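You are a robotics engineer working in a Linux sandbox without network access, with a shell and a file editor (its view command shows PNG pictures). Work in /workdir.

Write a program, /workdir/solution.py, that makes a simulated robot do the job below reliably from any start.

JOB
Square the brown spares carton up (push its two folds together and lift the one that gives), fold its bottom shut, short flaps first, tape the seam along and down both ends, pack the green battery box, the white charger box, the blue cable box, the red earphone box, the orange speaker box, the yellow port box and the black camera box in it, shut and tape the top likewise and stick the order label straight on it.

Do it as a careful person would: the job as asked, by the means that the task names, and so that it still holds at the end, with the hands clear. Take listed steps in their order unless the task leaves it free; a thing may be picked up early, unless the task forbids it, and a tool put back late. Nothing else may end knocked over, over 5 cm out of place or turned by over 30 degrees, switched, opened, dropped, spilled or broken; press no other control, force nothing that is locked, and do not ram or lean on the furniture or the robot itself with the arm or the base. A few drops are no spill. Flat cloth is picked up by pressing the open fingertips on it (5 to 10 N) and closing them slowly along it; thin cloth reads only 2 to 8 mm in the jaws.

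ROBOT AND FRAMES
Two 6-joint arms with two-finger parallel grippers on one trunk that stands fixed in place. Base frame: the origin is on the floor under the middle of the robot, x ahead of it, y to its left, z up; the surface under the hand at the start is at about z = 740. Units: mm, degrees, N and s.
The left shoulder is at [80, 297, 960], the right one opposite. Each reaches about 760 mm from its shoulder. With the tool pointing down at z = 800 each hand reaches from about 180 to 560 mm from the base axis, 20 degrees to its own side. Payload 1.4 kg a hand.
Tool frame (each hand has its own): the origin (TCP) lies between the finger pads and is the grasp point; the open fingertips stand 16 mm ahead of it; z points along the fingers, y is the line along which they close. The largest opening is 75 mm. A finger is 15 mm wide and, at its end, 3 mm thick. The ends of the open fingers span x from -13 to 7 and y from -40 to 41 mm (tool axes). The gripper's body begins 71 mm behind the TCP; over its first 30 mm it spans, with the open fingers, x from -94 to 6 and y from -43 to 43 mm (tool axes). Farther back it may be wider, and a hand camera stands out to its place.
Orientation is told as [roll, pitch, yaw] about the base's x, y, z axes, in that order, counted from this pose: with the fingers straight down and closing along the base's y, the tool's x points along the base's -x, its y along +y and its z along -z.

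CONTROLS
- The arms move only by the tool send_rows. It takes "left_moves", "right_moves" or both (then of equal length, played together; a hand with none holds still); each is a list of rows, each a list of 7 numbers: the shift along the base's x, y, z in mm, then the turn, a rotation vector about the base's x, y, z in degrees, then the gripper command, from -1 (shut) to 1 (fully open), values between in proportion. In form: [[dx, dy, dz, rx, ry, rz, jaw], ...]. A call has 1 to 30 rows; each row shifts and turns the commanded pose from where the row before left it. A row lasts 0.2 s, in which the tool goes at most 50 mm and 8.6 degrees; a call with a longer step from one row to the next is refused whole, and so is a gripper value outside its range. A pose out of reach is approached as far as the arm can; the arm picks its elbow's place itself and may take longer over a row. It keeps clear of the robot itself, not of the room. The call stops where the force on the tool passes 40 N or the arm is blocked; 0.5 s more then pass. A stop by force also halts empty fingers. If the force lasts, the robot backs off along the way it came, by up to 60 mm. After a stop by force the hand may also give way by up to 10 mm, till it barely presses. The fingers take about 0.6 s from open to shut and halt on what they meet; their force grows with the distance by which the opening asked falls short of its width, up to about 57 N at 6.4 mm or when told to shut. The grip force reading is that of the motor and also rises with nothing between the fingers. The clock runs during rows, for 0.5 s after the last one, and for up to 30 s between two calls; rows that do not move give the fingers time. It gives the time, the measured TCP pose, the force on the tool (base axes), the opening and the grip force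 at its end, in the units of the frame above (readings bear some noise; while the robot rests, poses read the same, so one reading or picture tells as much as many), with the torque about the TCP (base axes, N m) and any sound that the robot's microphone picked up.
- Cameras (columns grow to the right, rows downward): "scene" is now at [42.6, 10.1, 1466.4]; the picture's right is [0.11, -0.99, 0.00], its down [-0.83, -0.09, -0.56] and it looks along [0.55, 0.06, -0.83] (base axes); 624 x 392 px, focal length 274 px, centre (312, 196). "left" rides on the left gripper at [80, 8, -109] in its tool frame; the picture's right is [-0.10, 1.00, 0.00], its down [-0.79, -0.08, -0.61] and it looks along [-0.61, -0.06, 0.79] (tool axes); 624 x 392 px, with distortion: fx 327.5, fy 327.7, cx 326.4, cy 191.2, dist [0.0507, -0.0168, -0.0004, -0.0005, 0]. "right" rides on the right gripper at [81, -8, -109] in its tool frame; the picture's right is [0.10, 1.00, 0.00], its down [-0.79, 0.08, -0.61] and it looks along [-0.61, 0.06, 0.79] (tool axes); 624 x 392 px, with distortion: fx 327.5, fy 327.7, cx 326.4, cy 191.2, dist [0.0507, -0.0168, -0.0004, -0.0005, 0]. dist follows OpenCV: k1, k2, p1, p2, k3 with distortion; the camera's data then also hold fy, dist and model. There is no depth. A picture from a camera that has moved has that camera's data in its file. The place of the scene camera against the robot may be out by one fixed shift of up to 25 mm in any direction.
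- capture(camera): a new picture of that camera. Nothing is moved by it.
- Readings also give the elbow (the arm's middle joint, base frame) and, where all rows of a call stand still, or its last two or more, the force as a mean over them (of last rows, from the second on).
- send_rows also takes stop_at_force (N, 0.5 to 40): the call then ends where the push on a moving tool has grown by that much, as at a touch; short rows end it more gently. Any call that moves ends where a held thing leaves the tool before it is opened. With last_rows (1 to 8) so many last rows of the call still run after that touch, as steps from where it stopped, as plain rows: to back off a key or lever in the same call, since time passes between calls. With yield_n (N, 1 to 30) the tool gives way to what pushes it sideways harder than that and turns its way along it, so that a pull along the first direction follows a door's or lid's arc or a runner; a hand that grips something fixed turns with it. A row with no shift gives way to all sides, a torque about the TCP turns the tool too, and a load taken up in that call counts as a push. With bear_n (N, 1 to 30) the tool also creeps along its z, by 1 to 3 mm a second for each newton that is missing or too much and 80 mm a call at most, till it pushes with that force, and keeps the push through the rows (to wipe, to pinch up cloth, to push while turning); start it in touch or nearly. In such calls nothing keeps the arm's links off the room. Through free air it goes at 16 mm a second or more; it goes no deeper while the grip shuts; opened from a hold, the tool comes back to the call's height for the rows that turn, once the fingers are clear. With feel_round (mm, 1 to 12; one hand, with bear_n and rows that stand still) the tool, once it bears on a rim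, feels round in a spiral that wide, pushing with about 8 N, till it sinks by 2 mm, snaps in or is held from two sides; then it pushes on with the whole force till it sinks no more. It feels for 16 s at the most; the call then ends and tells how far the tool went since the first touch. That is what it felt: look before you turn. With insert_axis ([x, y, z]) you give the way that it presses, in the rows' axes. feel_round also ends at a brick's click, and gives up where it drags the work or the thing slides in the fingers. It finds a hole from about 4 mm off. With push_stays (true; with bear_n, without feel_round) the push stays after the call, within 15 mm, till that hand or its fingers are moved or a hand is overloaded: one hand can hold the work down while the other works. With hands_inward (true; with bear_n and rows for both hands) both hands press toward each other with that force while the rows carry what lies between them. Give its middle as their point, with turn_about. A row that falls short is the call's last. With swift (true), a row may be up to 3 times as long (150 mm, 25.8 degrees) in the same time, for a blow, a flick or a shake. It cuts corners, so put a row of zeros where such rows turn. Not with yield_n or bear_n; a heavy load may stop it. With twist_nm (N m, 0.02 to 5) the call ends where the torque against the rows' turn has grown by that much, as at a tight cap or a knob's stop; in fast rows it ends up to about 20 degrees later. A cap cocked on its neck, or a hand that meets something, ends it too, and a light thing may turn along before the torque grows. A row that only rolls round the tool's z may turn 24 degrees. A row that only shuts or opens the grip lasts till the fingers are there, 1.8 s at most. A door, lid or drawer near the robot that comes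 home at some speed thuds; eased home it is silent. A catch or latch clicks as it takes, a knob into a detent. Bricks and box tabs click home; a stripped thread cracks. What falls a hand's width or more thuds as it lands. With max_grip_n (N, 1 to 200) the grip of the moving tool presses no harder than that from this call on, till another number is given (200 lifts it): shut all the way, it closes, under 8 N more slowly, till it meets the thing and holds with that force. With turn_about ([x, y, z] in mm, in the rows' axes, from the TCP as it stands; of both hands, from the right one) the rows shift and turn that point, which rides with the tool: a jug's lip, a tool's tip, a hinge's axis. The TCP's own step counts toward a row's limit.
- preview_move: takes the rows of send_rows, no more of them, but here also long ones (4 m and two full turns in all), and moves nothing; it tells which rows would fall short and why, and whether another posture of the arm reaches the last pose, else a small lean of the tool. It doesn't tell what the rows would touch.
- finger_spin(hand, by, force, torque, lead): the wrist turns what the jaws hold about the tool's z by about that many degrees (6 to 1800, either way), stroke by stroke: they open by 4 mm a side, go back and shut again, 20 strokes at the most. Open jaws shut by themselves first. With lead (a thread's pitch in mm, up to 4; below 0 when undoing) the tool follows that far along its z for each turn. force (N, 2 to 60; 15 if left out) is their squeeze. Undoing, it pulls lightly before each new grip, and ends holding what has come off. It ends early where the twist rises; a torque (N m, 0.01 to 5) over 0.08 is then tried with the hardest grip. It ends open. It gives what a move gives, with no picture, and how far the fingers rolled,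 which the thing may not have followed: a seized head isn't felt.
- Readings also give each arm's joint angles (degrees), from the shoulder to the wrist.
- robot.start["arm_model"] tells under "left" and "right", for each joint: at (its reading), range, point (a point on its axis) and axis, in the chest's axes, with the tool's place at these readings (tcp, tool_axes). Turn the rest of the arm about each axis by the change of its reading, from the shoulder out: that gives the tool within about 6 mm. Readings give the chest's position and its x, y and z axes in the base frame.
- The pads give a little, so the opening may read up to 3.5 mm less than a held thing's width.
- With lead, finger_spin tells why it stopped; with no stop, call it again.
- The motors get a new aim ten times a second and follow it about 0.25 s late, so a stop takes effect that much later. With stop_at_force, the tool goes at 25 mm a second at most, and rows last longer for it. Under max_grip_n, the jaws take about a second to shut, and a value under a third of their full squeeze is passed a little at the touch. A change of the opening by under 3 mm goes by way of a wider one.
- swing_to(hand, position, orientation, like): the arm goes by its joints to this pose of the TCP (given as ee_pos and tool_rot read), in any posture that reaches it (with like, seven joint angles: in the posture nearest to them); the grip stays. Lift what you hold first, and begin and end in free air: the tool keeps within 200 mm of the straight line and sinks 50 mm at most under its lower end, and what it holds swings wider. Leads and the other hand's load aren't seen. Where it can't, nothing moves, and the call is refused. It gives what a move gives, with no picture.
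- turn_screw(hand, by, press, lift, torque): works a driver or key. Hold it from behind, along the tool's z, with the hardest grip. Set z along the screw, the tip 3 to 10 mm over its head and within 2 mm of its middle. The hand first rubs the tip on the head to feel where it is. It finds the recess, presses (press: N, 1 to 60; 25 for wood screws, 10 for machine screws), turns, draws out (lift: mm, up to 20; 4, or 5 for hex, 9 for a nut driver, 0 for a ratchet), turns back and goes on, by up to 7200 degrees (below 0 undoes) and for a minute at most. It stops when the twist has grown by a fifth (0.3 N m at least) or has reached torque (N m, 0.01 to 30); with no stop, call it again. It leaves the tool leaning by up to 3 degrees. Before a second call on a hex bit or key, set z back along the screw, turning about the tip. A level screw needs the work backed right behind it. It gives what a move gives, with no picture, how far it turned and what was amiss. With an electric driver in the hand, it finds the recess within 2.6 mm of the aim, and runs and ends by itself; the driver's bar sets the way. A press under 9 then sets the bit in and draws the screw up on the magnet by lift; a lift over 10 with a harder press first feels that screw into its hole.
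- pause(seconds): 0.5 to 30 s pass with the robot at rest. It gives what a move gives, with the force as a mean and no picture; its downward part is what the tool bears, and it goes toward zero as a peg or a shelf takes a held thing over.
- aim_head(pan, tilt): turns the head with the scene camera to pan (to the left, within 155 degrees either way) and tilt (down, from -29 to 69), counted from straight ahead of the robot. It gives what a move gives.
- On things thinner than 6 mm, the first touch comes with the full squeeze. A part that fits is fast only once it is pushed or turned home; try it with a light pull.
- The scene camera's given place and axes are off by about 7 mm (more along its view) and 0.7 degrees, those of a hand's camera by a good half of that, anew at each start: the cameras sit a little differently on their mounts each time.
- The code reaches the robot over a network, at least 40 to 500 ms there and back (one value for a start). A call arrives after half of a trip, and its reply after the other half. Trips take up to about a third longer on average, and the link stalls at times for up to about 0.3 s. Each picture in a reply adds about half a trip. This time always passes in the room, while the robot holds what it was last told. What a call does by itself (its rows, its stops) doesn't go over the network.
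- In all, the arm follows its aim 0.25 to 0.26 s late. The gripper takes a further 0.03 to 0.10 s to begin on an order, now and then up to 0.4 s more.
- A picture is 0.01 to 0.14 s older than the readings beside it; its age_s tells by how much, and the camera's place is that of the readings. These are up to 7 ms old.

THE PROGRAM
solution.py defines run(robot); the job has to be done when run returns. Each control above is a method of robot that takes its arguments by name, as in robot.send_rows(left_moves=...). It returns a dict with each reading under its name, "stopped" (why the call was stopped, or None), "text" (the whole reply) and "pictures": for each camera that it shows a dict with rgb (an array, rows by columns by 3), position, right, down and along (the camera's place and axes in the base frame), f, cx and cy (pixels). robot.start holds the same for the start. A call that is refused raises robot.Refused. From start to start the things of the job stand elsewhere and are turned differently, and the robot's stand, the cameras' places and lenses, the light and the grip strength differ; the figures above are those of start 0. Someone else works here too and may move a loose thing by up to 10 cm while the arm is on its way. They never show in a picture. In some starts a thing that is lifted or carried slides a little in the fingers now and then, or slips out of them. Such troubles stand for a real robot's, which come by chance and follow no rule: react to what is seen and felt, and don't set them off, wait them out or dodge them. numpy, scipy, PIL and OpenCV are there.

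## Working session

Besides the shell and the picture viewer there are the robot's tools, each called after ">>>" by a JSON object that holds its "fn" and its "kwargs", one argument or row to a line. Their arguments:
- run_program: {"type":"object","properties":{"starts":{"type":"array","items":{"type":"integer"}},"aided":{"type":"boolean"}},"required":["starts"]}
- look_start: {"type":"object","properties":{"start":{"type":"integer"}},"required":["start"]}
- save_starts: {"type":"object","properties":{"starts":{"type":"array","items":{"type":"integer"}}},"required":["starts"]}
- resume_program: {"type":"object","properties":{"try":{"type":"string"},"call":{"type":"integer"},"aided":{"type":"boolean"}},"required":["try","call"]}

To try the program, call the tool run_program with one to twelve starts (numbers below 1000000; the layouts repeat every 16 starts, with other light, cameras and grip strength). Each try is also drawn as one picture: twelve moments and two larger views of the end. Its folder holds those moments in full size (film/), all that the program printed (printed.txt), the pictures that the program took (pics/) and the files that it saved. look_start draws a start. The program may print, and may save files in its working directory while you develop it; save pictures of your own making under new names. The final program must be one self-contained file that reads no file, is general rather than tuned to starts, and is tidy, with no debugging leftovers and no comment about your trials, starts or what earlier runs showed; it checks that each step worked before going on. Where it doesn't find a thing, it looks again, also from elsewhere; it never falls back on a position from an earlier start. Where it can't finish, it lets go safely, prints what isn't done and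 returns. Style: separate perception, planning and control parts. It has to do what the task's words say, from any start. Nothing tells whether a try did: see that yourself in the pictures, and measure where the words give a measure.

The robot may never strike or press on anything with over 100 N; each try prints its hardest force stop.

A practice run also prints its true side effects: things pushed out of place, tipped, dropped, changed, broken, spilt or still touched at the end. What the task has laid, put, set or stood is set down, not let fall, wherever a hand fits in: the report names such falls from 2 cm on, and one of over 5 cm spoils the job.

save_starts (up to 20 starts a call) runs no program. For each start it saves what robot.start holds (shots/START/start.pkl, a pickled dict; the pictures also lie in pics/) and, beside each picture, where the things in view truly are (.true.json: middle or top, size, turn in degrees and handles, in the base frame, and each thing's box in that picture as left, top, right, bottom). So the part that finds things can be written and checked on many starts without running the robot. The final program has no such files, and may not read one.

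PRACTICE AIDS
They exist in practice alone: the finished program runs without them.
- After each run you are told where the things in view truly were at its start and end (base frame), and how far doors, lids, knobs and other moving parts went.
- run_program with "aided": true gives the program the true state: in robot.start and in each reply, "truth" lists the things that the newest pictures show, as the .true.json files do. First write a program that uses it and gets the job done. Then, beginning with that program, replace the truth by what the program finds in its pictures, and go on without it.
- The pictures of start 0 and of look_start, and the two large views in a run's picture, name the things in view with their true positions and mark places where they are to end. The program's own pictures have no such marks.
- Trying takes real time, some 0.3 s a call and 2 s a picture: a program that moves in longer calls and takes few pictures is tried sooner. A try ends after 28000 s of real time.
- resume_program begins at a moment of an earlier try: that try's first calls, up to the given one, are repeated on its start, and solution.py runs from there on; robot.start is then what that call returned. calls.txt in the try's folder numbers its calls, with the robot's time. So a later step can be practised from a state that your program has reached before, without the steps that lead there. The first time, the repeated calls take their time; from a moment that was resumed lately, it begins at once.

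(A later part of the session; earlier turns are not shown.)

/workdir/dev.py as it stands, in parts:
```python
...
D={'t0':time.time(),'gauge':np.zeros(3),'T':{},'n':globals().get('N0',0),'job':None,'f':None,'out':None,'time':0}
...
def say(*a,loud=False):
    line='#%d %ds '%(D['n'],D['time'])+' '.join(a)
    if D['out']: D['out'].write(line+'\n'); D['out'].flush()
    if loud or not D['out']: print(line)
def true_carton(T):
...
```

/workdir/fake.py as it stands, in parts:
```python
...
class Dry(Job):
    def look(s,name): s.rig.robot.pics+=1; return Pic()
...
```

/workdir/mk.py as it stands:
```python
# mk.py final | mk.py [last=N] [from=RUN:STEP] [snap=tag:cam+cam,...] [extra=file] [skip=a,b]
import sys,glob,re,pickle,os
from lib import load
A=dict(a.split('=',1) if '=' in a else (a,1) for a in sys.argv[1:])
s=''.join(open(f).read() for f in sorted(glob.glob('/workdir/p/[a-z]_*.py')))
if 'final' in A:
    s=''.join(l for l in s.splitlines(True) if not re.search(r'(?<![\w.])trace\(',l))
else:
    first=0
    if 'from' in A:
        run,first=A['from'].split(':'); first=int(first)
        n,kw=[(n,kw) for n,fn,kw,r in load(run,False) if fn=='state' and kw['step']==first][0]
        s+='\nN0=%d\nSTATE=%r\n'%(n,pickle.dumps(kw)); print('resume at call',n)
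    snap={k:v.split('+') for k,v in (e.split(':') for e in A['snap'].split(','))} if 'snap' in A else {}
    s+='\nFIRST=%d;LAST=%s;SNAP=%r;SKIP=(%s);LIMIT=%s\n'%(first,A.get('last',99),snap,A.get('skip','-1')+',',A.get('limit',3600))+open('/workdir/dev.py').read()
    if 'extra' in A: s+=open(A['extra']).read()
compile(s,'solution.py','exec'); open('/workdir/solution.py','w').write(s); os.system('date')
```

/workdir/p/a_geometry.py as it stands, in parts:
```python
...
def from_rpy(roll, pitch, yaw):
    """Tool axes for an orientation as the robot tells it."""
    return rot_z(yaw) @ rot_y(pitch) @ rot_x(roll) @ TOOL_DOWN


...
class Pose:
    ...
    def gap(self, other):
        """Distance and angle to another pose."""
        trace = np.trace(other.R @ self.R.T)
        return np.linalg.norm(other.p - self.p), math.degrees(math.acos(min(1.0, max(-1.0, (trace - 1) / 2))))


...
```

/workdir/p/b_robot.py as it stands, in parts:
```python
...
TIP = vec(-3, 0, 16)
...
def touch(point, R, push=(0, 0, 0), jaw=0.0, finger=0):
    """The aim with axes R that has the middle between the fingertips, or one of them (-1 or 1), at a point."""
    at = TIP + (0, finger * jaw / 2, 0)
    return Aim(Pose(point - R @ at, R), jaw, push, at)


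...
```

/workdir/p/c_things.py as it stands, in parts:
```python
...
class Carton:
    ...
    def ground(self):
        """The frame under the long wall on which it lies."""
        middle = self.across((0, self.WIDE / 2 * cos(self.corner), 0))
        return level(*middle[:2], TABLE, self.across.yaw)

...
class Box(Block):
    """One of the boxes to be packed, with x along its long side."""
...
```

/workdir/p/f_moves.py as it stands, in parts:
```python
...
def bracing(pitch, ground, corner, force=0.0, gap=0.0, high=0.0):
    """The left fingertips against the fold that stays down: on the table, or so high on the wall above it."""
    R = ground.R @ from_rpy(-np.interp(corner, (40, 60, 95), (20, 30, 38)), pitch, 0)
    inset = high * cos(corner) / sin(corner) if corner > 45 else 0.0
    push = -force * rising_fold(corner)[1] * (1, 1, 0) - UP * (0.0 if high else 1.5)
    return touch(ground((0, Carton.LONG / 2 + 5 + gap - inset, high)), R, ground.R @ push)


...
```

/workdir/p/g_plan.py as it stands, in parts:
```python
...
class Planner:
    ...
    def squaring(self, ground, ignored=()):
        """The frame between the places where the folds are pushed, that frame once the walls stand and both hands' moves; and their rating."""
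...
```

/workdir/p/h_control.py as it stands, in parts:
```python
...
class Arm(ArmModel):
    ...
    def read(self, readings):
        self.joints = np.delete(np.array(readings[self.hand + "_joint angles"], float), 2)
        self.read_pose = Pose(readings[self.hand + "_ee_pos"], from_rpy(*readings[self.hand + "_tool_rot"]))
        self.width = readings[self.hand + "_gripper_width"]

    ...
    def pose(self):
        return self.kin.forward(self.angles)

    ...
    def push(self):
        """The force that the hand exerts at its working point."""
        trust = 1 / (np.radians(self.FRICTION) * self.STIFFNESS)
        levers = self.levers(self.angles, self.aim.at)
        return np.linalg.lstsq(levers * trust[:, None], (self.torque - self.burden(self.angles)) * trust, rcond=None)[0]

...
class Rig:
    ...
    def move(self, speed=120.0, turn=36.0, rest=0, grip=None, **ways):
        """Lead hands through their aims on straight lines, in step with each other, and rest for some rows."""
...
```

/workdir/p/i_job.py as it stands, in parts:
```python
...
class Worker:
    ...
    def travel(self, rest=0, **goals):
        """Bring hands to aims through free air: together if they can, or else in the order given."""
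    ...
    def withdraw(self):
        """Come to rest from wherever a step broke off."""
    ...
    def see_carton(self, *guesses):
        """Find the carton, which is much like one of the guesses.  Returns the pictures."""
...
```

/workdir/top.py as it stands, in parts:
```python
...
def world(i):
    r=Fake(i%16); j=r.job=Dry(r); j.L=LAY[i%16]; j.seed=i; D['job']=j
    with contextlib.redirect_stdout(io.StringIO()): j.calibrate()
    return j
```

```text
truly, at the start (base frame, mm): brown spares carton middle [485.0, -22.0, 742.0], turned -97.0 degrees; green battery box middle [647.0, 178.0, 749.0], turned -165.0 degrees; brown spares carton inside top [441.0, -17.0, 828.0], turned -97.0 degrees; white charger box middle [418.0, 159.0, 757.0], turned -19.0 degrees; blue cable box middle [641.0, -160.0, 752.0], turned 147.0 degrees; red earphone box middle [543.0, 206.0, 754.0], turned 25.0 degrees; orange speaker box middle [556.0, 314.0, 753.0], turned 155.0 degrees; yellow port box middle [393.0, -358.0, 750.0], turned -76.0 degrees; black camera box middle [362.0, 262.0, 751.0], turned -11.0 degrees; brown spares carton back bottom flap middle [372.0, -180.0, 752.0], turned to 0.0 degrees (shut 90.0, open 0.0); brown spares carton front bottom flap middle [392.0, -11.0, 742.0], turned to 0.0 degrees (shut 90.0, open 0.0); brown spares carton back wall middle [465.0, -191.0, 752.0], turned to 178.0 degrees (shut 90.0, open 0.0); brown spares carton left bottom flap middle [400.0, 23.0, 749.0], turned to 0.0 degrees (shut 90.0, open 0.0); brown spares carton left wall middle [489.0, 13.0, 749.0], turned to 2.0 degrees (shut 90.0, open 0.0); brown spares carton back top flap middle [558.0, -202.0, 752.0], turned to 0.0 degrees (shut 90.0, open 0.0); open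 hand-over box middle [610.0, 500.0, 782.0], turned 0.0 degrees
truly, at the end (base frame, mm): brown spares carton middle [508.0, 98.0, 792.0], turned -34.0 degrees; green battery box middle [535.0, 11.0, 756.0], turned -122.0 degrees; red earphone box middle [483.0, 57.0, 757.0], turned 57.0 degrees; orange speaker box middle [450.0, 2.0, 790.0], turned -124.0 degrees; black camera box middle [486.0, 55.0, 782.0], turned -123.0 degrees; order label middle [749.0, -395.0, 815.0], turned -138.0 degrees; brown spares carton back top flap middle [420.0, -44.0, 886.0], turned to 9.3 degrees (shut 90.0, open 0.0); brown spares carton left top flap middle [397.0, 70.0, 848.0], turned to 77.5 degrees (shut 90.0, open 0.0); brown spares carton front top flap middle [508.0, 98.0, 886.0], turned to 0.4 degrees (shut 90.0, open 0.0); brown spares carton left wall middle [361.0, 92.0, 792.0], turned to 87.7 degrees (shut 90.0, open 0.0); red tape gun middle [463.0, -386.0, 769.0], turned 90.0 degrees; brown spares carton back wall middle [416.0, -50.0, 792.0], turned to 92.3 degrees (shut 90.0, open 0.0); brown spares carton right top flap middle [527.0, -21.0, 839.0], turned to 89.8 degrees (shut 90.0, open 0.0)
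truly, parts that move: brown spares carton back bottom flap turns from 90 (shut) to 0 (open) degrees: 0 at the start, 0 to 90.3 on the way, 90 at the end; brown spares carton front bottom flap turns from 90 (shut) to 0 (open) degrees: 0 at the start, -0.6 to 90.3 on the way, 90 at the end; brown spares carton back wall turns from 90 (shut) to 0 (open) degrees: 178 at the start, 45 to 178 on the way, 92.3 at the end; brown spares carton left bottom flap turns from 90 (shut) to 0 (open) degrees: 0 at the start, 0 to 149 on the way, 89.7 at the end; brown spares carton left wall turns from 90 (shut) to 0 (open) degrees: 2 at the start, 2 to 135 on the way, 87.7 at the end; brown spares carton back top flap turns from 90 (shut) to 0 (open) degrees: 0 at the start, -0.9 to 21.1 on the way, 9.3 at the end; brown spares carton left top flap turns from 90 (shut) to 0 (open) degrees: 0 at the start, -1.4 to 125.1 on the way, 77.5 at the end; brown spares carton front top flap turns from 90 (shut) to 0 (open) degrees: 0 at the start, 0 to 3.4 on the way, 0.4 at the end
#135 301s !! stopped in row 30 (right hand): the arm was blocked; the commanded pose is now the measured one
#135 301s failed stopped in row 30 (right hand): the arm was blocked; the commanded pose is now the measured one
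#357 790s !! stopped in row 2 (right hand): the force on the tool passed its limit at 43 N (the readings are from after the stop); the commanded pose is now the measured one
#357 790s failed stopped in row 2 (right hand): the force on the tool passed its limit at 43 N (the readings are from after the stop); the commanded pose is now the measured one
#375 817s !! stopped in row 2 (right hand): the force on the tool passed its limit at 41 N (the readings are from after the stop); the commanded pose is now the measured one
#375 817s failed stopped in row 2 (right hand): the force on the tool passed its limit at 41 N (the readings are from after the stop); the commanded pose is now the measured one
#393 846s !! stopped in row 2 (right hand): the force on the tool passed its limit at 40 N (the readings are from after the stop); the commanded pose is now the measured one
#393 846s failed stopped in row 2 (right hand): the force on the tool passed its limit at 40 N (the readings are from after the stop); the commanded pose is now the measured one
#411 874s !! stopped in row 2 (right hand): the force on the tool passed its limit at 40 N (the readings are from after the stop); the commanded pose is now the measured one
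#411 874s failed stopped in row 2 (right hand): the force on the tool passed its limit at 40 N (the readings are from after the stop); the commanded pose is now the measured one
Stopped, as stopped in row 2 (right hand): the force on the tool passed its limit at 40 N (the readings are from after the stop); the commanded pose is now the measured one. Not done: shut and tape the top; stick the label on; put the tape gun back.
#419 891s end real 628 cpu 16

start 46: the program ran to its end; ended at 292 s after 148 calls; force stops 2, the hardest at 40 N; side effects: none; picture: runs/055_start46/film.png
truly, at the start (base frame, mm): brown spares carton middle [384.0, 27.0, 742.0], turned -89.0 degrees; green battery box middle [382.0, 243.0, 749.0], turned -172.0 degrees; brown spares carton inside top [339.0, 26.0, 828.0], turned -89.0 degrees; white charger box middle [529.0, 246.0, 757.0], turned -84.0 degrees; blue cable box middle [591.0, 34.0, 752.0], turned 92.0 degrees; red earphone box middle [274.0, 233.0, 754.0], turned -178.0 degrees; orange speaker box middle [591.0, 138.0, 753.0], turned 133.0 degrees; yellow port box middle [309.0, -320.0, 750.0], turned -91.0 degrees; black camera box middle [527.0, 343.0, 751.0], turned 163.0 degrees; order label middle [663.0, -357.0, 815.0], turned -122.0 degrees; brown spares carton back bottom flap middle [294.0, -145.0, 752.0], turned to 0.0 degrees (shut 90.0, open 0.0); brown spares carton front bottom flap middle [290.0, 25.0, 742.0], turned to 0.0 degrees (shut 90.0, open 0.0); brown spares carton left bottom flap middle [293.0, 60.0, 749.0], turned to 0.0 degrees (shut 90.0, open 0.0); brown spares carton back wall middle [387.0, -143.0, 752.0], turned to 178.0 degrees (shut 90.0, open 0.0); brown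 spares carton left wall middle [383.0, 62.0, 749.0], turned to 2.0 degrees (shut 90.0, open 0.0); brown spares carton left top flap middle [473.0, 64.0, 749.0], turned to 0.0 degrees (shut 90.0, open 0.0)
truly, at the end (base frame, mm): brown spares carton middle [363.0, -283.0, 782.0], turned -48.0 degrees; green battery box middle [411.0, 342.0, 749.0], turned -82.0 degrees; white charger box middle [529.0, 246.0, 757.0], turned -84.0 degrees; blue cable box middle [424.0, 253.0, 752.0], turned 83.0 degrees; red earphone box middle [274.0, 233.0, 754.0], turned -178.0 degrees; orange speaker box middle [591.0, 138.0, 753.0], turned 133.0 degrees; black camera box middle [527.0, 343.0, 751.0], turned 163.0 degrees; order label middle [663.0, -357.0, 815.0], turned -122.0 degrees; brown spares carton back bottom flap middle [254.0, -300.0, 946.0], turned to -0.2 degrees (shut 90.0, open 0.0); brown spares carton back wall middle [324.0, -237.0, 945.0], turned to 89.1 degrees (shut 90.0, open 0.0); brown spares carton back top flap middle [393.0, -174.0, 944.0], turned to 0.2 degrees (shut 90.0, open 0.0); brown spares carton right bottom flap middle [362.0, -412.0, 908.0], turned to -14.8 degrees (shut 90.0, open 0.0); brown spares carton left bottom flap middle [200.0, -236.0, 824.0], turned to 1.4 degrees (shut 90.0, open 0.0); brown spares carton right top flap middle [487.0, -285.0, 902.0], turned to 0.1 degrees (shut 90.0, open 0.0); brown spares carton left wall middle [266.0, -175.0, 823.0], turned to 90.9 degrees (shut 90.0, open 0.0); brown spares carton front bottom flap middle [293.0, -345.0, 783.0], turned to 1.4 degrees (shut 90.0, open 0.0)
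truly, parts that move: brown spares carton back bottom flap turns from 90 (shut) to 0 (open) degrees: 0 at the start, -0.2 to 0 on the way, -0.2 at the end; brown spares carton front bottom flap turns from 90 (shut) to 0 (open) degrees: 0 at the start, 0 to 1.4 on the way, 1.4 at the end; brown spares carton left bottom flap turns from 90 (shut) to 0 (open) degrees: 0 at the start, 0 to 1.4 on the way, 1.4 at the end; brown spares carton back wall turns from 90 (shut) to 0 (open) degrees: 178 at the start, 45 to 178 on the way, 89.1 at the end; brown spares carton left wall turns from 90 (shut) to 0 (open) degrees: 2 at the start, 2 to 135 on the way, 90.9 at the end; brown spares carton left top flap turns from 90 (shut) to 0 (open) degrees: 0 at the start, 0 to 1.1 on the way, 1.1 at the end; brown spares carton back top flap turns from 90 (shut) to 0 (open) degrees: 0 at the start, 0 to 0.2 on the way, 0.2 at the end; brown spares carton front top flap turns from 90 (shut) to 0 (open) degrees: 0 at the start, 0 to 0 on the way, 0 at the end
#91 172s !! stopped in row 3 (right hand): the force on the tool passed its limit at 40 N (the readings are from after the stop); the commanded pose is now the measured one
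#91 172s failed stopped in row 3 (right hand): the force on the tool passed its limit at 40 N (the readings are from after the stop); the commanded pose is now the measured one
#107 196s !! stopped in row 4 (right hand): the force on the tool passed its limit at 40 N (the readings are from after the stop); the commanded pose is now the measured one
#107 196s failed stopped in row 4 (right hand): the force on the tool passed its limit at 40 N (the readings are from after the stop); the commanded pose is now the measured one
#135 269s failed the carton is not to be seen as it should be
#143 281s failed the carton is not to be seen as it should be
Stopped, as the carton is not to be seen as it should be. Not done: square the carton up; stand the carton bottom up; fold the short flaps of the bottom; turn the bottom's seam to the gun; shut and tape the bottom; stand the carton upright; pack the green box; pack the blue box; pack the yellow box; pack the red box; pack the white box; pack the black box; pack the orange box; fold the short flaps of the top; turn the top's seam to the gun; shut and tape the top; stick the label on; put the tape gun back.
#148 291s end real 194 cpu 9
```

```bash
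cd /workdir
for s in 37 39 36 46; do echo "-- $s"; grep -E 'squeezed|failed|overbent|squaring' runs/055_start$s/trace.txt | head -7 | sed 's/ [0-9]*s / /; s/F\[[^]]*\] //g' | cut -c1-110; done; cat /tmp/fuzz.txt | cut -c1-200 | head -30
```

```text
-- 37
#70 squaring (-10) (-32 24) [0,0,0] 12
#75 squeezed L(miss[-4,-12,1] w0.0) R(miss[-5,-10,-2] w48.1)
#76 squeezed L(miss[-3,7,0] w0.0) R(miss[7,-41,-3] w48.8)
#77 failed stopped in row 23 (right hand): the arm was blocked (hand on something outside); the commanded pose
#88 squaring (-10) (-32 18) [0,0,0] 12
#93 squeezed L(miss[-4,8,0] w0.0) R(miss[-2,9,1] w47.8)
#94 squeezed L(miss[-3,6,0] w0.0) R(miss[10,8,12] w48.0)
-- 39
#54 squaring (-25) (-20 24) [0,0,0] 18
#59 squeezed L(miss[-1,5,3] w0.2) R(miss[-3,7,-1] w48.8)
#60 squeezed L(miss[0,9,2] w0.2) R(miss[8,-37,0] w49.2)
#61 failed stopped in row 22 (left hand): the arm was blocked (hand on something outside); the commanded pose 
#72 squaring (-25) (-20 24) [0,0,0] 22
#77 squeezed L(miss[-1,10,2] w0.2) R(miss[-1,11,-1] w48.2)
#78 squeezed L(miss[-1,7,3] w0.2) R(miss[1,1,3] w48.3)
-- 36
#58 squaring (-25) (-20 24) [25,0,0] 15
#63 squeezed L(miss[-1,6,2] w0.0) R(miss[3,7,3] w47.5)
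#64 squeezed L(miss[-2,6,2] w0.0) R(miss[-3,-14,1] w48.2)
#65 squeezed L(miss[-2,6,1] w0.0) R(miss[-4,-15,4] w47.9)
#66 squeezed L(miss[3,17,-14] w0.0) R(miss[-3,-14,5] w47.9)
#67 squeezed L(miss[-4,4,-5] w0.0) R(miss[10,16,16] w47.4)
#69 overbent R(miss[-2,9,3] w47.7)
-- 46
#86 squaring (-10) (-42 18) [-12,0,0] 7
#91 failed stopped in row 3 (right hand): the force on the tool passed its limit at 40 N (the readings are fro
#102 squaring (-10) (-42 18) [-12,0,0] 7
#107 failed stopped in row 4 (right hand): the force on the tool passed its limit at 40 N (the readings are fr
#118 squaring (-10) (-42 18) [-12,0,0] 9
#123 squeezed L(miss[-3,7,1] w0.1) R(miss[-6,8,-1] w48.2)
#124 squeezed L(miss[-3,6,0] w0.1) R(miss[9,14,17] w48.7)
55(7) 6:Stopped, as the left hand has no room for its move. 
71(7) 19:WARN arms 5 | 19:WARN arms 5 | 19:WARN arms 5
103(7) 6:Stopped, as the left hand has no room for its move. 
116(4) 4:WARN limit -1 right body
167(7) 6:Stopped, as the left hand has no room for its move. 
183(7) 6:Stopped, as the left hand has no room for its move. 
199(7) 6:Stopped, as the left hand has no room for its move. 
```

```bash
cd /workdir && cat > x2.py <<'E'
def after(job):
    rig=job.rig
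    def th():
        job.look('scene'); T=D['T']; return np.mean([180-T[n]['now'] if 'back' in n else T[n]['now'] for n in ('carton back wall','carton left wall','carton right wall') if n in T])
    for roll,lift in ((14,12),(20,12),(20,6),(28,12),(28,6),(35,12),(35,6)):
        (first,last,brace0,cage),rating=job.planner.squaring(job.world.carton.ground); pitch=brace0.args[0]
        def brace(ground,corner,force=0.,gap=0.,high=0.):
            a=bracing(pitch,ground,corner,force,gap,high); return touch(a.pose(TIP),ground.R@from_rpy(-roll,pitch,0),a.push)
        def squeeze(*states,rest=2): rig.move(speed=50,turn=20,rest=rest,left=[brace(first,c,f) for c,f in states],right=[cage(first,c,f) for c,f in states])
        job.travel(2,left=brace(first,2,0,8,50),right=cage(first,2,0,0,12,60))
        rig.move(speed=80,left=brace(first,2,0,7,12),right=cage(first,2,0,0,12,10)); rig.move(speed=30,left=brace(first,2,0,3),right=cage(first,2,0,0,12))
        out=['%.1f'%th()]
        squeeze((2,3),(2,3),(2,6),(2,6))
        for f in (6,10,14,17,20,23):
            squeeze((lift,f)); t=th(); out.append('%d:%.1f'%(f,t))
            if t>4.5: break
        c=true_carton(D['T'])
        say('roll',str(roll),str(lift),*out,'z%.0f'%c.pose.p[2],loud=True)
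        squeeze((lift,6),(2,4),(2,0)); rig.move(left=brace(first,2,0,12,50),right=cage(first,2,0,0,12,60))
        job.see_carton()
E
python3 mk.py from=55_39:3 last=2 extra=x2.py
```

```text
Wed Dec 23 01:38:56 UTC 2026
resume at call 54
```

>>> {"fn": "resume_program", "kwargs": {
  "try": "055_start39",
  "call": 54,
  "aided": true
}}

```text
start 39: the program crashed; ended at 128 s after 16 calls; force stops 0; side effects: pk carton is still touched; pk carton right is still touched; pk carton left is still touched; picture: runs/056_start39/film.png
truly, at the start (base frame, mm): brown spares carton middle [523.0, -87.0, 742.0], turned -100.0 degrees; green battery box middle [547.0, 227.0, 749.0], turned 51.0 degrees; brown spares carton inside top [479.0, -79.0, 828.0], turned -100.0 degrees; white charger box middle [379.0, 130.0, 757.0], turned 167.0 degrees; blue cable box middle [722.0, -102.0, 752.0], turned 53.0 degrees; red earphone box middle [421.0, 231.0, 754.0], turned -140.0 degrees; orange speaker box middle [678.0, 191.0, 753.0], turned 149.0 degrees; yellow port box middle [480.0, -414.0, 750.0], turned -116.0 degrees; black camera box middle [743.0, 35.0, 751.0], turned 151.0 degrees; order label middle [779.0, -458.0, 815.0], turned -147.0 degrees; brown spares carton back bottom flap middle [400.0, -237.0, 752.0], turned to 0.0 degrees (shut 90.0, open 0.0); brown spares carton back wall middle [492.0, -254.0, 752.0], turned to 178.0 degrees (shut 90.0, open 0.0); brown spares carton front bottom flap middle [431.0, -70.0, 742.0], turned to 0.0 degrees (shut 90.0, open 0.0); brown spares carton left bottom flap middle [441.0, -36.0, 749.0], turned to 0.0 degrees (shut 90.0, open 0.0); brown spares carton left wall middle [529.0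, -52.0, 749.0], turned to 2.0 degrees (shut 90.0, open 0.0); brown spares carton back top flap middle [585.0, -271.0, 752.0], turned to 0.0 degrees (shut 90.0, open 0.0)
truly, at the end (base frame, mm): brown spares carton middle [524.0, -79.0, 749.0], turned -101.0 degrees; green battery box middle [547.0, 227.0, 749.0], turned 51.0 degrees; brown spares carton inside top [482.0, -65.0, 835.0], turned -101.0 degrees; white charger box middle [379.0, 130.0, 757.0], turned 167.0 degrees; blue cable box middle [722.0, -102.0, 752.0], turned 53.0 degrees; red earphone box middle [421.0, 231.0, 754.0], turned -140.0 degrees; orange speaker box middle [678.0, 191.0, 753.0], turned 149.0 degrees; yellow port box middle [378.0, -597.0, 750.0], turned -98.0 degrees; black camera box middle [743.0, 35.0, 751.0], turned 151.0 degrees; order label middle [779.0, -458.0, 815.0], turned -147.0 degrees; brown spares carton right wall middle [484.0, -280.0, 763.0], turned to 2.0 degrees (shut 90.0, open 0.0); brown spares carton left wall middle [531.0, -44.0, 754.0], turned to 2.0 degrees (shut 90.0, open 0.0); brown spares carton right bottom flap middle [396.0, -262.0, 763.0], turned to -0.0 degrees (shut 90.0, open 0.0); brown spares carton back wall middle [491.0, -245.0, 768.0], turned to 178.0 degrees (shut 90.0, open 0.0); brown spares carton left bottom flap middle [443.0, -26.0, 754.0], turned to 0.0 degrees (shut 90.0, open 0.0); brown spares carton right top flap middle [572.0, -297.0, 762.0], turned to -0.0 degrees (shut 90.0, open 0.0)
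truly, parts that move: brown spares carton back bottom flap turns from 90 (shut) to 0 (open) degrees: 0 at the start, 0 to 0 on the way, 0 at the end; brown spares carton back wall turns from 90 (shut) to 0 (open) degrees: 178 at the start, 178 to 178 on the way, 178 at the end; brown spares carton front bottom flap turns from 90 (shut) to 0 (open) degrees: 0 at the start, 0 to 0 on the way, 0 at the end; brown spares carton left bottom flap turns from 90 (shut) to 0 (open) degrees: 0 at the start, 0 to 0 on the way, 0 at the end; brown spares carton left wall turns from 90 (shut) to 0 (open) degrees: 2 at the start, 2 to 2 on the way, 2 at the end; brown spares carton back top flap turns from 90 (shut) to 0 (open) degrees: 0 at the start, 0 to 0 on the way, 0 at the end; brown spares carton left top flap turns from 90 (shut) to 0 (open) degrees: 0 at the start, 0 to 0 on the way, 0 at the end; brown spares carton front top flap turns from 90 (shut) to 0 (open) degrees: 0 at the start, 0 to 0 on the way, 0 at the end
#70 127s !! stopped in row 3 (left hand): the arm was blocked (hand on something outside); the commanded pose is now the measured one
Traceback (most recent call last):
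  File "solution.py", line 2727, in run
    try: job.run()
         ~~~~~~~^^
  File "solution.py", line 2191, in run
    if trace("step", self, index, name): continue
       ~~~~~^^^^^^^^^^^^^^^^^^^^^^^^^^^
  File "solution.py", line 2709, in trace
    if i>LAST: raise Enough()
               ^^^^^^^^^^^^^^
<run_path>.Enough

During handling of the above exception, another exception occurred:

Traceback (most recent call last):
  File "solution.py", line 2729, in run
    if 'after' in globals(): after(job)
                             ~~~~~^^^^^
  File "solution.py", line 2746, in after
    squeeze((lift,f)); t=th(); out.append('%d:%.1f'%(f,t))
    ~~~~~~~^^^^^^^^^^
  File "solution.py", line 2740, in squeeze
    def squeeze(*states,rest=2): rig.move(speed=50,turn=20,rest=rest,left=[brace(first,c,f) for c,f in states],right=[cage(first,c,f) for c,f in states])
                                 ~~~~~~~~^^^^^^^^^^^^^^^^^^^^^^^^^^^^^^^^^^^^^^^^^^^^^^^^^^^^^^^^^^^^^^^^^^^^^^^^^^^^^^^^^^^^^^^^^^^^^^^^^^^^^^^^^^^^^^^^
  File "solution.py", line 1881, in move
    self.play({hand: track[1:] + track[-1:] * rest for hand, track in tracks.items()}, **({"max_grip_n": grip} if grip else {}))
    ~~~~~~~~~^^^^^^^^^^^^^^^^^^^^^^^^^^^^^^^^^^^^^^^^^^^^^^^^^^^^^^^^^^^^^^^^^^^^^^^^^^^^^^^^^^^^^^^^^^^^^^^^^^^^^^^^^^^^^^^^^^^
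  File "solution.py", line 1857, in play
    self.send({hand: part + [[0.0] * 6 + part[-1][6:]] * settling for hand, part in parts.items()}, options)
    ~~~~~~~~~^^^^^^^^^^^^^^^^^^^^^^^^^^^^^^^^^^^^^^^^^^^^^^^^^^^^^^^^^^^^^^^^^^^^^^^^^^^^^^^^^^^^^^^^^^^^^^^
  File "solution.py", line 1869, in send
    raise Failed(reply["stopped"] or f"the {halted[0]} hand fell short of its way")
<run_path>.Failed: stopped in row 3 (left hand): the arm was blocked (hand on something outside); the commanded pose is now the measured one
```

```bash
cd /workdir && sed -i 's/for roll,lift in .*/for roll,lift in ((30,6),):/; s/for f in (6,10,14,17,20,23)/for f in (6,10,12,14,16,18,20,22,24,26)/' x2.py && python3 - <<'E'
s=open('/workdir/dev.py').read()
s=s.replace("        if 'after' in globals(): after(job)\n","        try:\n            if 'after' in globals(): after(job)\n        except Exception as e: say(repr(e),loud=True)\n")
open('/workdir/dev.py','w').write(s)
E
python3 mk.py from=55_39:3 last=2 extra=x2.py
```

```text
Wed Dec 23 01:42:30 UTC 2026
resume at call 54
```

>>> {"fn": "resume_program", "kwargs": {
  "try": "055_start39",
  "call": 54,
  "aided": true
}}

```text
start 39: the program ran to its end; ended at 133 s after 24 calls; force stops 0; side effects: pk carton is still touched; pk carton right is still touched; picture: runs/057_start39/film.png
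truly, at the start (base frame, mm): brown spares carton middle [523.0, -87.0, 742.0], turned -100.0 degrees; green battery box middle [547.0, 227.0, 749.0], turned 51.0 degrees; brown spares carton inside top [479.0, -79.0, 828.0], turned -100.0 degrees; white charger box middle [379.0, 130.0, 757.0], turned 167.0 degrees; blue cable box middle [722.0, -102.0, 752.0], turned 53.0 degrees; red earphone box middle [421.0, 231.0, 754.0], turned -140.0 degrees; orange speaker box middle [678.0, 191.0, 753.0], turned 149.0 degrees; yellow port box middle [480.0, -414.0, 750.0], turned -116.0 degrees; black camera box middle [743.0, 35.0, 751.0], turned 151.0 degrees; order label middle [779.0, -458.0, 815.0], turned -147.0 degrees; brown spares carton back bottom flap middle [400.0, -237.0, 752.0], turned to 0.0 degrees (shut 90.0, open 0.0); brown spares carton back wall middle [492.0, -254.0, 752.0], turned to 178.0 degrees (shut 90.0, open 0.0); brown spares carton front bottom flap middle [431.0, -70.0, 742.0], turned to 0.0 degrees (shut 90.0, open 0.0); brown spares carton left bottom flap middle [441.0, -36.0, 749.0], turned to 0.0 degrees (shut 90.0, open 0.0); brown spares carton left wall middle [529.0, -52.0, 749.0], turned to 2.0 degrees (shut 90.0, open 0.0); brown spares carton back top flap middle [585.0, -271.0, 752.0], turned to 0.0 degrees (shut 90.0, open 0.0)
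truly, at the end (base frame, mm): brown spares carton middle [523.0, -80.0, 743.0], turned -102.0 degrees; green battery box middle [547.0, 227.0, 749.0], turned 51.0 degrees; brown spares carton inside top [481.0, -70.0, 831.0], turned -102.0 degrees; white charger box middle [379.0, 130.0, 757.0], turned 167.0 degrees; blue cable box middle [722.0, -102.0, 752.0], turned 53.0 degrees; red earphone box middle [421.0, 231.0, 754.0], turned -140.0 degrees; orange speaker box middle [678.0, 191.0, 753.0], turned 149.0 degrees; yellow port box middle [378.0, -597.0, 750.0], turned -98.0 degrees; black camera box middle [743.0, 35.0, 751.0], turned 151.0 degrees; order label middle [779.0, -458.0, 815.0], turned -147.0 degrees; brown spares carton right wall middle [480.0, -281.0, 747.0], turned to 2.0 degrees (shut 90.0, open 0.0); brown spares carton left wall middle [531.0, -46.0, 750.0], turned to 2.0 degrees (shut 90.0, open 0.0); brown spares carton right bottom flap middle [392.0, -261.0, 748.0], turned to -0.0 degrees (shut 90.0, open 0.0); brown spares carton back wall middle [488.0, -246.0, 754.0], turned to 178.0 degrees (shut 90.0, open 0.0); brown spares carton left bottom flap middle [443.0, -27.0, 751.0], turned to 0.0 degrees (shut 90.0, open 0.0); brown spares carton right top flap middle [568.0, -299.0, 747.0], turned to -0.0 degrees (shut 90.0, open 0.0)
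truly, parts that move: brown spares carton back bottom flap turns from 90 (shut) to 0 (open) degrees: 0 at the start, 0 to 0 on the way, 0 at the end; brown spares carton back wall turns from 90 (shut) to 0 (open) degrees: 178 at the start, 178 to 178 on the way, 178 at the end; brown spares carton front bottom flap turns from 90 (shut) to 0 (open) degrees: 0 at the start, 0 to 0 on the way, 0 at the end; brown spares carton left bottom flap turns from 90 (shut) to 0 (open) degrees: 0 at the start, 0 to 0 on the way, 0 at the end; brown spares carton left wall turns from 90 (shut) to 0 (open) degrees: 2 at the start, 2 to 2 on the way, 2 at the end; brown spares carton back top flap turns from 90 (shut) to 0 (open) degrees: 0 at the start, 0 to 0 on the way, 0 at the end; brown spares carton right wall turns from 90 (shut) to 0 (open) degrees: 2 at the start, 2 to 2 on the way, 2 at the end; brown spares carton right top flap turns from 90 (shut) to 0 (open) degrees: -0 at the start, -0 to -0 on the way, -0 at the end
#78 132s !! stopped in row 3 (left hand): the arm was blocked (hand on something outside); the commanded pose is now the measured one
#78 132s Failed('stopped in row 3 (left hand): the arm was blocked (hand on something outside); the commanded pose is now the measured one')
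#78 132s end real 19 cpu 0
```

```bash
cd /workdir && python3 - <<'E'
s=open('/workdir/x2.py').read()
a=s.index("        for f in (6,10"); b=s.index("        squeeze((lift,6)")
s=s[:a]+'''        for lift in (6,12,18,26,36,50):
            squeeze((lift,f)); t=th(); c=true_carton(D['T']); out.append('%d:%.1f/%.0f'%(lift,t,57*c.pose.R[2,0]))
            if t>4.5: break
        say('roll',str(roll),str(f),*out,loud=True)
        if t>4.5: return
'''+s[b:]
s=s.replace('for roll,lift in ((30,6),):','for roll,f in ((20,8),(30,8),(40,8),(20,14),(30,14),(40,14),(30,19),(20,19),(30,23),(20,23)):')
open('/workdir/x2.py','w').write(s)
E
python3 mk.py from=55_39:3 last=2 extra=x2.py
```

```text
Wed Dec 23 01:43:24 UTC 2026
resume at call 54
```

>>> {"fn": "resume_program", "kwargs": {
  "try": "055_start39",
  "call": 54,
  "aided": true
}}

```text
start 39: the program ran to its end; ended at 403 s after 216 calls; force stops 0; side effects: pk carton is still touched; pk carton right is still touched; pk carton left is still touched; picture: runs/058_start39/film.png
truly, at the start (base frame, mm): brown spares carton middle [523.0, -87.0, 742.0], turned -100.0 degrees; green battery box middle [547.0, 227.0, 749.0], turned 51.0 degrees; brown spares carton inside top [479.0, -79.0, 828.0], turned -100.0 degrees; white charger box middle [379.0, 130.0, 757.0], turned 167.0 degrees; blue cable box middle [722.0, -102.0, 752.0], turned 53.0 degrees; red earphone box middle [421.0, 231.0, 754.0], turned -140.0 degrees; orange speaker box middle [678.0, 191.0, 753.0], turned 149.0 degrees; yellow port box middle [480.0, -414.0, 750.0], turned -116.0 degrees; black camera box middle [743.0, 35.0, 751.0], turned 151.0 degrees; order label middle [779.0, -458.0, 815.0], turned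 -147.0 degrees; brown spares carton back bottom flap middle [400.0, -237.0, 752.0], turned to 0.0 degrees (shut 90.0, open 0.0); brown spares carton back wall middle [492.0, -254.0, 752.0], turned to 178.0 degrees (shut 90.0, open 0.0); brown spares carton front bottom flap middle [431.0, -70.0, 742.0], turned to 0.0 degrees (shut 90.0, open 0.0); brown spares carton left bottom flap middle [441.0, -36.0, 749.0], turned to 0.0 degrees (shut 90.0, open 0.0); brown spares carton left wall middle [529.0, -52.0, 749.0], turned to 2.0 degrees (shut 90.0, open 0.0); brown spares carton back top flap middle [585.0, -271.0, 752.0], turned to 0.0 degrees (shut 90.0, open 0.0)
truly, at the end (base frame, mm): brown spares carton middle [514.0, -25.0, 742.0], turned -98.0 degrees; green battery box middle [547.0, 227.0, 749.0], turned 51.0 degrees; brown spares carton inside top [470.0, -19.0, 829.0], turned -98.0 degrees; white charger box middle [377.0, 131.0, 757.0], turned 165.0 degrees; blue cable box middle [722.0, -102.0, 752.0], turned 53.0 degrees; red earphone box middle [417.0, 222.0, 754.0], turned -139.0 degrees; orange speaker box middle [678.0, 191.0, 753.0], turned 149.0 degrees; yellow port box middle [378.0, -597.0, 750.0], turned -98.0 degrees; black camera box middle [743.0, 35.0, 751.0], turned 151.0 degrees; order label middle [779.0, -458.0, 815.0], turned -147.0 degrees; brown spares carton right wall middle [486.0, -227.0, 755.0], turned to 8.9 degrees (shut 90.0, open 0.0); brown spares carton left wall middle [519.0, 11.0, 759.0], turned to 8.9 degrees (shut 90.0, open 0.0); brown spares carton back wall middle [491.0, -191.0, 772.0], turned to 171.1 degrees (shut 90.0, open 0.0); brown spares carton right bottom flap middle [397.0, -215.0, 755.0], turned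 to -0.0 degrees (shut 90.0, open 0.0); brown spares carton left bottom flap middle [430.0, 24.0, 759.0], turned to -0.7 degrees (shut 90.0, open 0.0); brown spares carton right top flap middle [575.0, -240.0, 755.0], turned to -0.1 degrees (shut 90.0, open 0.0)
truly, parts that move: brown spares carton back bottom flap turns from 90 (shut) to 0 (open) degrees: 0 at the start, 0 to 0.4 on the way, 0.4 at the end; brown spares carton back wall turns from 90 (shut) to 0 (open) degrees: 178 at the start, 171.1 to 178 on the way, 171.1 at the end; brown spares carton front bottom flap turns from 90 (shut) to 0 (open) degrees: 0 at the start, 0 to 0.8 on the way, 0.8 at the end; brown spares carton left bottom flap turns from 90 (shut) to 0 (open) degrees: 0 at the start, -1.4 to 0 on the way, -0.7 at the end; brown spares carton left wall turns from 90 (shut) to 0 (open) degrees: 2 at the start, 2 to 8.9 on the way, 8.9 at the end; brown spares carton back top flap turns from 90 (shut) to 0 (open) degrees: 0 at the start, 0 to 0.4 on the way, 0.4 at the end; brown spares carton right wall turns from 90 (shut) to 0 (open) degrees: 2 at the start, 2 to 8.9 on the way, 8.9 at the end; brown spares carton right top flap turns from 90 (shut) to 0 (open) degrees: -0 at the start, -0.1 to -0 on the way, -0.1 at the end
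#71 129s roll 20 8 2.0 6:2.0/-0 12:2.0/-3 18:2.0/-5 26:2.0/-8 36:2.0/-11 50:2.0/-16
#94 160s roll 30 8 2.0 6:2.0/-0 12:2.0/-3 18:2.0/-5 26:2.0/-8 36:2.0/-11 50:2.0/-16
#117 191s roll 40 8 2.0 6:2.0/-1 12:2.0/-3 18:2.0/-5 26:2.0/-8 36:2.0/-11 50:2.0/-16
#140 222s roll 20 14 2.0 6:2.0/-1 12:2.0/-3 18:2.0/-5 26:2.0/-8 36:2.0/-12 50:2.1/-17
#163 253s roll 30 14 2.0 6:2.0/-1 12:2.0/-3 18:2.0/-5 26:2.0/-8 36:2.0/-11 50:2.1/-17
#186 285s roll 40 14 2.0 6:2.0/-0 12:2.0/-3 18:2.0/-5 26:2.0/-8 36:2.0/-13 50:2.0/-18
#209 316s roll 30 19 2.0 6:2.0/-0 12:2.0/-3 18:2.0/-5 26:2.0/-8 36:2.0/-12 50:2.1/-20
#232 348s roll 20 19 2.0 6:2.0/-0 12:2.0/-3 18:2.0/-5 26:2.0/-9 36:2.0/-13 50:2.0/-21
#255 379s roll 30 23 2.0 6:2.0/-0 12:2.0/-2 18:2.0/-4 26:2.0/-7 36:2.0/-13 50:2.0/-20
#270 403s roll 20 23 2.0 6:2.0/-0 12:8.9/0
#270 403s end real 213 cpu 5
```

```bash
cd /workdir
cat > x2.py <<'E'
def after(job):
    rig=job.rig
    def th():
        job.look('scene'); T=D['T']; return np.mean([180-T[n]['now'] if 'back' in n else T[n]['now'] for n in ('carton back wall','carton left wall','carton right wall') if n in T])
    V=[('base',from_rpy(-20,-25,0),0,0,0,None),('level45',from_rpy(-45,0,25),0,0,0,None),('level32',from_rpy(-32,0,35),0,0,0,None),
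       ('cageL',from_rpy(-24,-25,0),48,1,0,None),('leanR38',from_rpy(-20,-25,0),0,0,0,'lean'),('edgeR',from_rpy(-45,0,25),0,0,0,'edge'),('r24',from_rpy(-24,-25,0),0,0,0,None),('base',from_rpy(-20,-25,0),0,0,0,None)]
    for name,RL,jaw,finger,_,right in V:
        (first,last,brace0,cage0),rating=job.planner.squaring(job.world.carton.ground,Box.SIZES)
        def brace(ground,corner,force=0.,gap=0.,high=0.):
            a=bracing(0,ground,corner,force,gap-5*finger,high); return touch(a.pose(TIP),ground.R@RL,a.push,jaw,finger)
        def cage(ground,*s):
            a=cage0(ground,*s)
            if right=='lean': return touch(a.pose(a.at),ground.R@from_rpy(38,-20,0),a.push,30,-1)
            if right=='edge': return touch(a.pose(a.at)-ground.R[:,1]*5,ground.R@from_rpy(40,0,-25),a.push)
            return a
        def squeeze(*states,rest=2): rig.move(speed=50,turn=20,rest=rest,left=[brace(first,c,f) for c,f in states],right=[cage(first,c,f) for c,f in states])
        out=[]
        try:
            job.travel(2,left=brace(first,2,0,8,50),right=cage(first,2,0,0,12,60))
            rig.move(speed=80,left=brace(first,2,0,7,12),right=cage(first,2,0,0,12,10)); rig.move(speed=30,left=brace(first,2,0,5),right=cage(first,2,0,0,12))
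            out=['%.1f'%th()]
            squeeze((2,3),(2,3),(2,6),(2,6),(13,8))
            for f in (11,14,16,18,20,22,24,26,28):
                squeeze((13,f)); t=th()
                if t>4: break
                A=job.arms.values(); out[1:]=['last shut %d th%.1f'%(f,t),'F '+' '.join('%.0f'%abs(a.push()@first.R[:,1]) for a in A),'lag '+' '.join('%d'%a.command.gap(a.read_pose)[0] for a in A),'tilt %.1f'%(57*true_carton(D['T']).pose.R[2,0])]
            out.append('-> %.1f'%t)
            squeeze((12,6),(2,4),(2,0)); rig.move(left=brace(first,2,0,14),right=cage(first,2,0,0,14)); rig.move(left=brace(first,2,0,12,50),right=cage(first,2,0,0,12,60))
        except Failed as e: out.append(str(e)[:40]); job.withdraw()
        say(name,*out,loud=True)
        job.see_carton()
E
python3 mk.py from=55_39:3 last=2 extra=x2.py
```

```text
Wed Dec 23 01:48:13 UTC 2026
resume at call 54
```

>>> {"fn": "resume_program", "kwargs": {
  "try": "055_start39",
  "call": 54,
  "aided": true
}}

```text
start 39: the program ran to its end; ended at 348 s after 190 calls; force stops 0; side effects: none; picture: runs/059_start39/film.png
truly, at the start (base frame, mm): brown spares carton middle [523.0, -87.0, 742.0], turned -100.0 degrees; green battery box middle [547.0, 227.0, 749.0], turned 51.0 degrees; brown spares carton inside top [479.0, -79.0, 828.0], turned -100.0 degrees; white charger box middle [379.0, 130.0, 757.0], turned 167.0 degrees; blue cable box middle [722.0, -102.0, 752.0], turned 53.0 degrees; red earphone box middle [421.0, 231.0, 754.0], turned -140.0 degrees; orange speaker box middle [678.0, 191.0, 753.0], turned 149.0 degrees; yellow port box middle [480.0, -414.0, 750.0], turned -116.0 degrees; black camera box middle [743.0, 35.0, 751.0], turned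 151.0 degrees; order label middle [779.0, -458.0, 815.0], turned -147.0 degrees; brown spares carton back bottom flap middle [400.0, -237.0, 752.0], turned to 0.0 degrees (shut 90.0, open 0.0); brown spares carton back wall middle [492.0, -254.0, 752.0], turned to 178.0 degrees (shut 90.0, open 0.0); brown spares carton front bottom flap middle [431.0, -70.0, 742.0], turned to 0.0 degrees (shut 90.0, open 0.0); brown spares carton left bottom flap middle [441.0, -36.0, 749.0], turned to 0.0 degrees (shut 90.0, open 0.0); brown spares carton left wall middle [529.0, -52.0, 749.0], turned to 2.0 degrees (shut 90.0, open 0.0); brown spares carton back top flap middle [585.0, -271.0, 752.0], turned to 0.0 degrees (shut 90.0, open 0.0)
truly, at the end (base frame, mm): brown spares carton middle [534.0, -19.0, 742.0], turned -106.0 degrees; green battery box middle [547.0, 227.0, 749.0], turned 51.0 degrees; brown spares carton inside top [491.0, -7.0, 828.0], turned -106.0 degrees; white charger box middle [379.0, 130.0, 757.0], turned 167.0 degrees; blue cable box middle [722.0, -102.0, 752.0], turned 53.0 degrees; red earphone box middle [421.0, 231.0, 754.0], turned -140.0 degrees; orange speaker box middle [678.0, 191.0, 753.0], turned 149.0 degrees; yellow port box middle [378.0, -597.0, 750.0], turned -98.0 degrees; black camera box middle [743.0, 35.0, 751.0], turned 151.0 degrees; order label middle [779.0, -458.0, 815.0], turned -147.0 degrees; brown spares carton back bottom flap middle [398.0, -157.0, 751.0], turned to 0.3 degrees (shut 90.0, open 0.0); brown spares carton back wall middle [488.0, -182.0, 752.0], turned to 178.0 degrees (shut 90.0, open 0.0)
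truly, parts that move: brown spares carton back bottom flap turns from 90 (shut) to 0 (open) degrees: 0 at the start, 0 to 0.3 on the way, 0.3 at the end; brown spares carton back wall turns from 90 (shut) to 0 (open) degrees: 178 at the start, 168.1 to 178 on the way, 178 at the end; brown spares carton front bottom flap turns from 90 (shut) to 0 (open) degrees: 0 at the start, 0 to 0.1 on the way, 0.1 at the end; brown spares carton left bottom flap turns from 90 (shut) to 0 (open) degrees: 0 at the start, 0 to 0.2 on the way, 0.2 at the end; brown spares carton left wall turns from 90 (shut) to 0 (open) degrees: 2 at the start, 2 to 11.9 on the way, 2 at the end; brown spares carton back top flap turns from 90 (shut) to 0 (open) degrees: 0 at the start, 0 to 0.3 on the way, 0.3 at the end; brown spares carton right wall turns from 90 (shut) to 0 (open) degrees: 2 at the start, 2 to 11.1 on the way, 2 at the end; brown spares carton right top flap turns from 90 (shut) to 0 (open) degrees: -0 at the start, -0 to -0 on the way, -0 at the end
#76 133s base 2.0 last shut 22 th2.0 F 23 21 lag 143 108 tilt -3.6 -> 11.1
#94 158s level45 2.0 last shut 14 th2.0 F 12 16 lag 62 83 tilt -3.9 -> 11.9
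#120 186s !! stopped in row 3 (left hand): the arm was blocked (hand on something outside); the commanded pose is now the measured one
#127 203s level32 2.0 last shut 26 th2.0 F 25 26 lag 147 129 tilt -4.0 stopped in row 3 (left hand): the arm wa
#150 225s !! stopped in row 3 (left hand): the arm was blocked (hand on something outside); the commanded pose is now the measured one
#157 241s cageL 2.0 last shut 24 th2.0 F 24 25 lag 148 122 tilt -3.7 stopped in row 3 (left hand): the arm wa
#178 263s leanR38 2.0 last shut 18 th2.0 F 20 16 lag 119 73 tilt -3.4 -> 10.4
#200 291s edgeR 2.0 last shut 18 th2.0 F 18 17 lag 96 71 tilt -3.6 -> 11.2
#220 317s r24 2.0 last shut 16 th2.0 F 18 14 lag 106 72 tilt -3.1 -> 10.2
#240 342s base 2.0 last shut 16 th2.0 F 18 14 lag 110 72 tilt -3.7 -> 10.7
#244 347s end real 168 cpu 4
```

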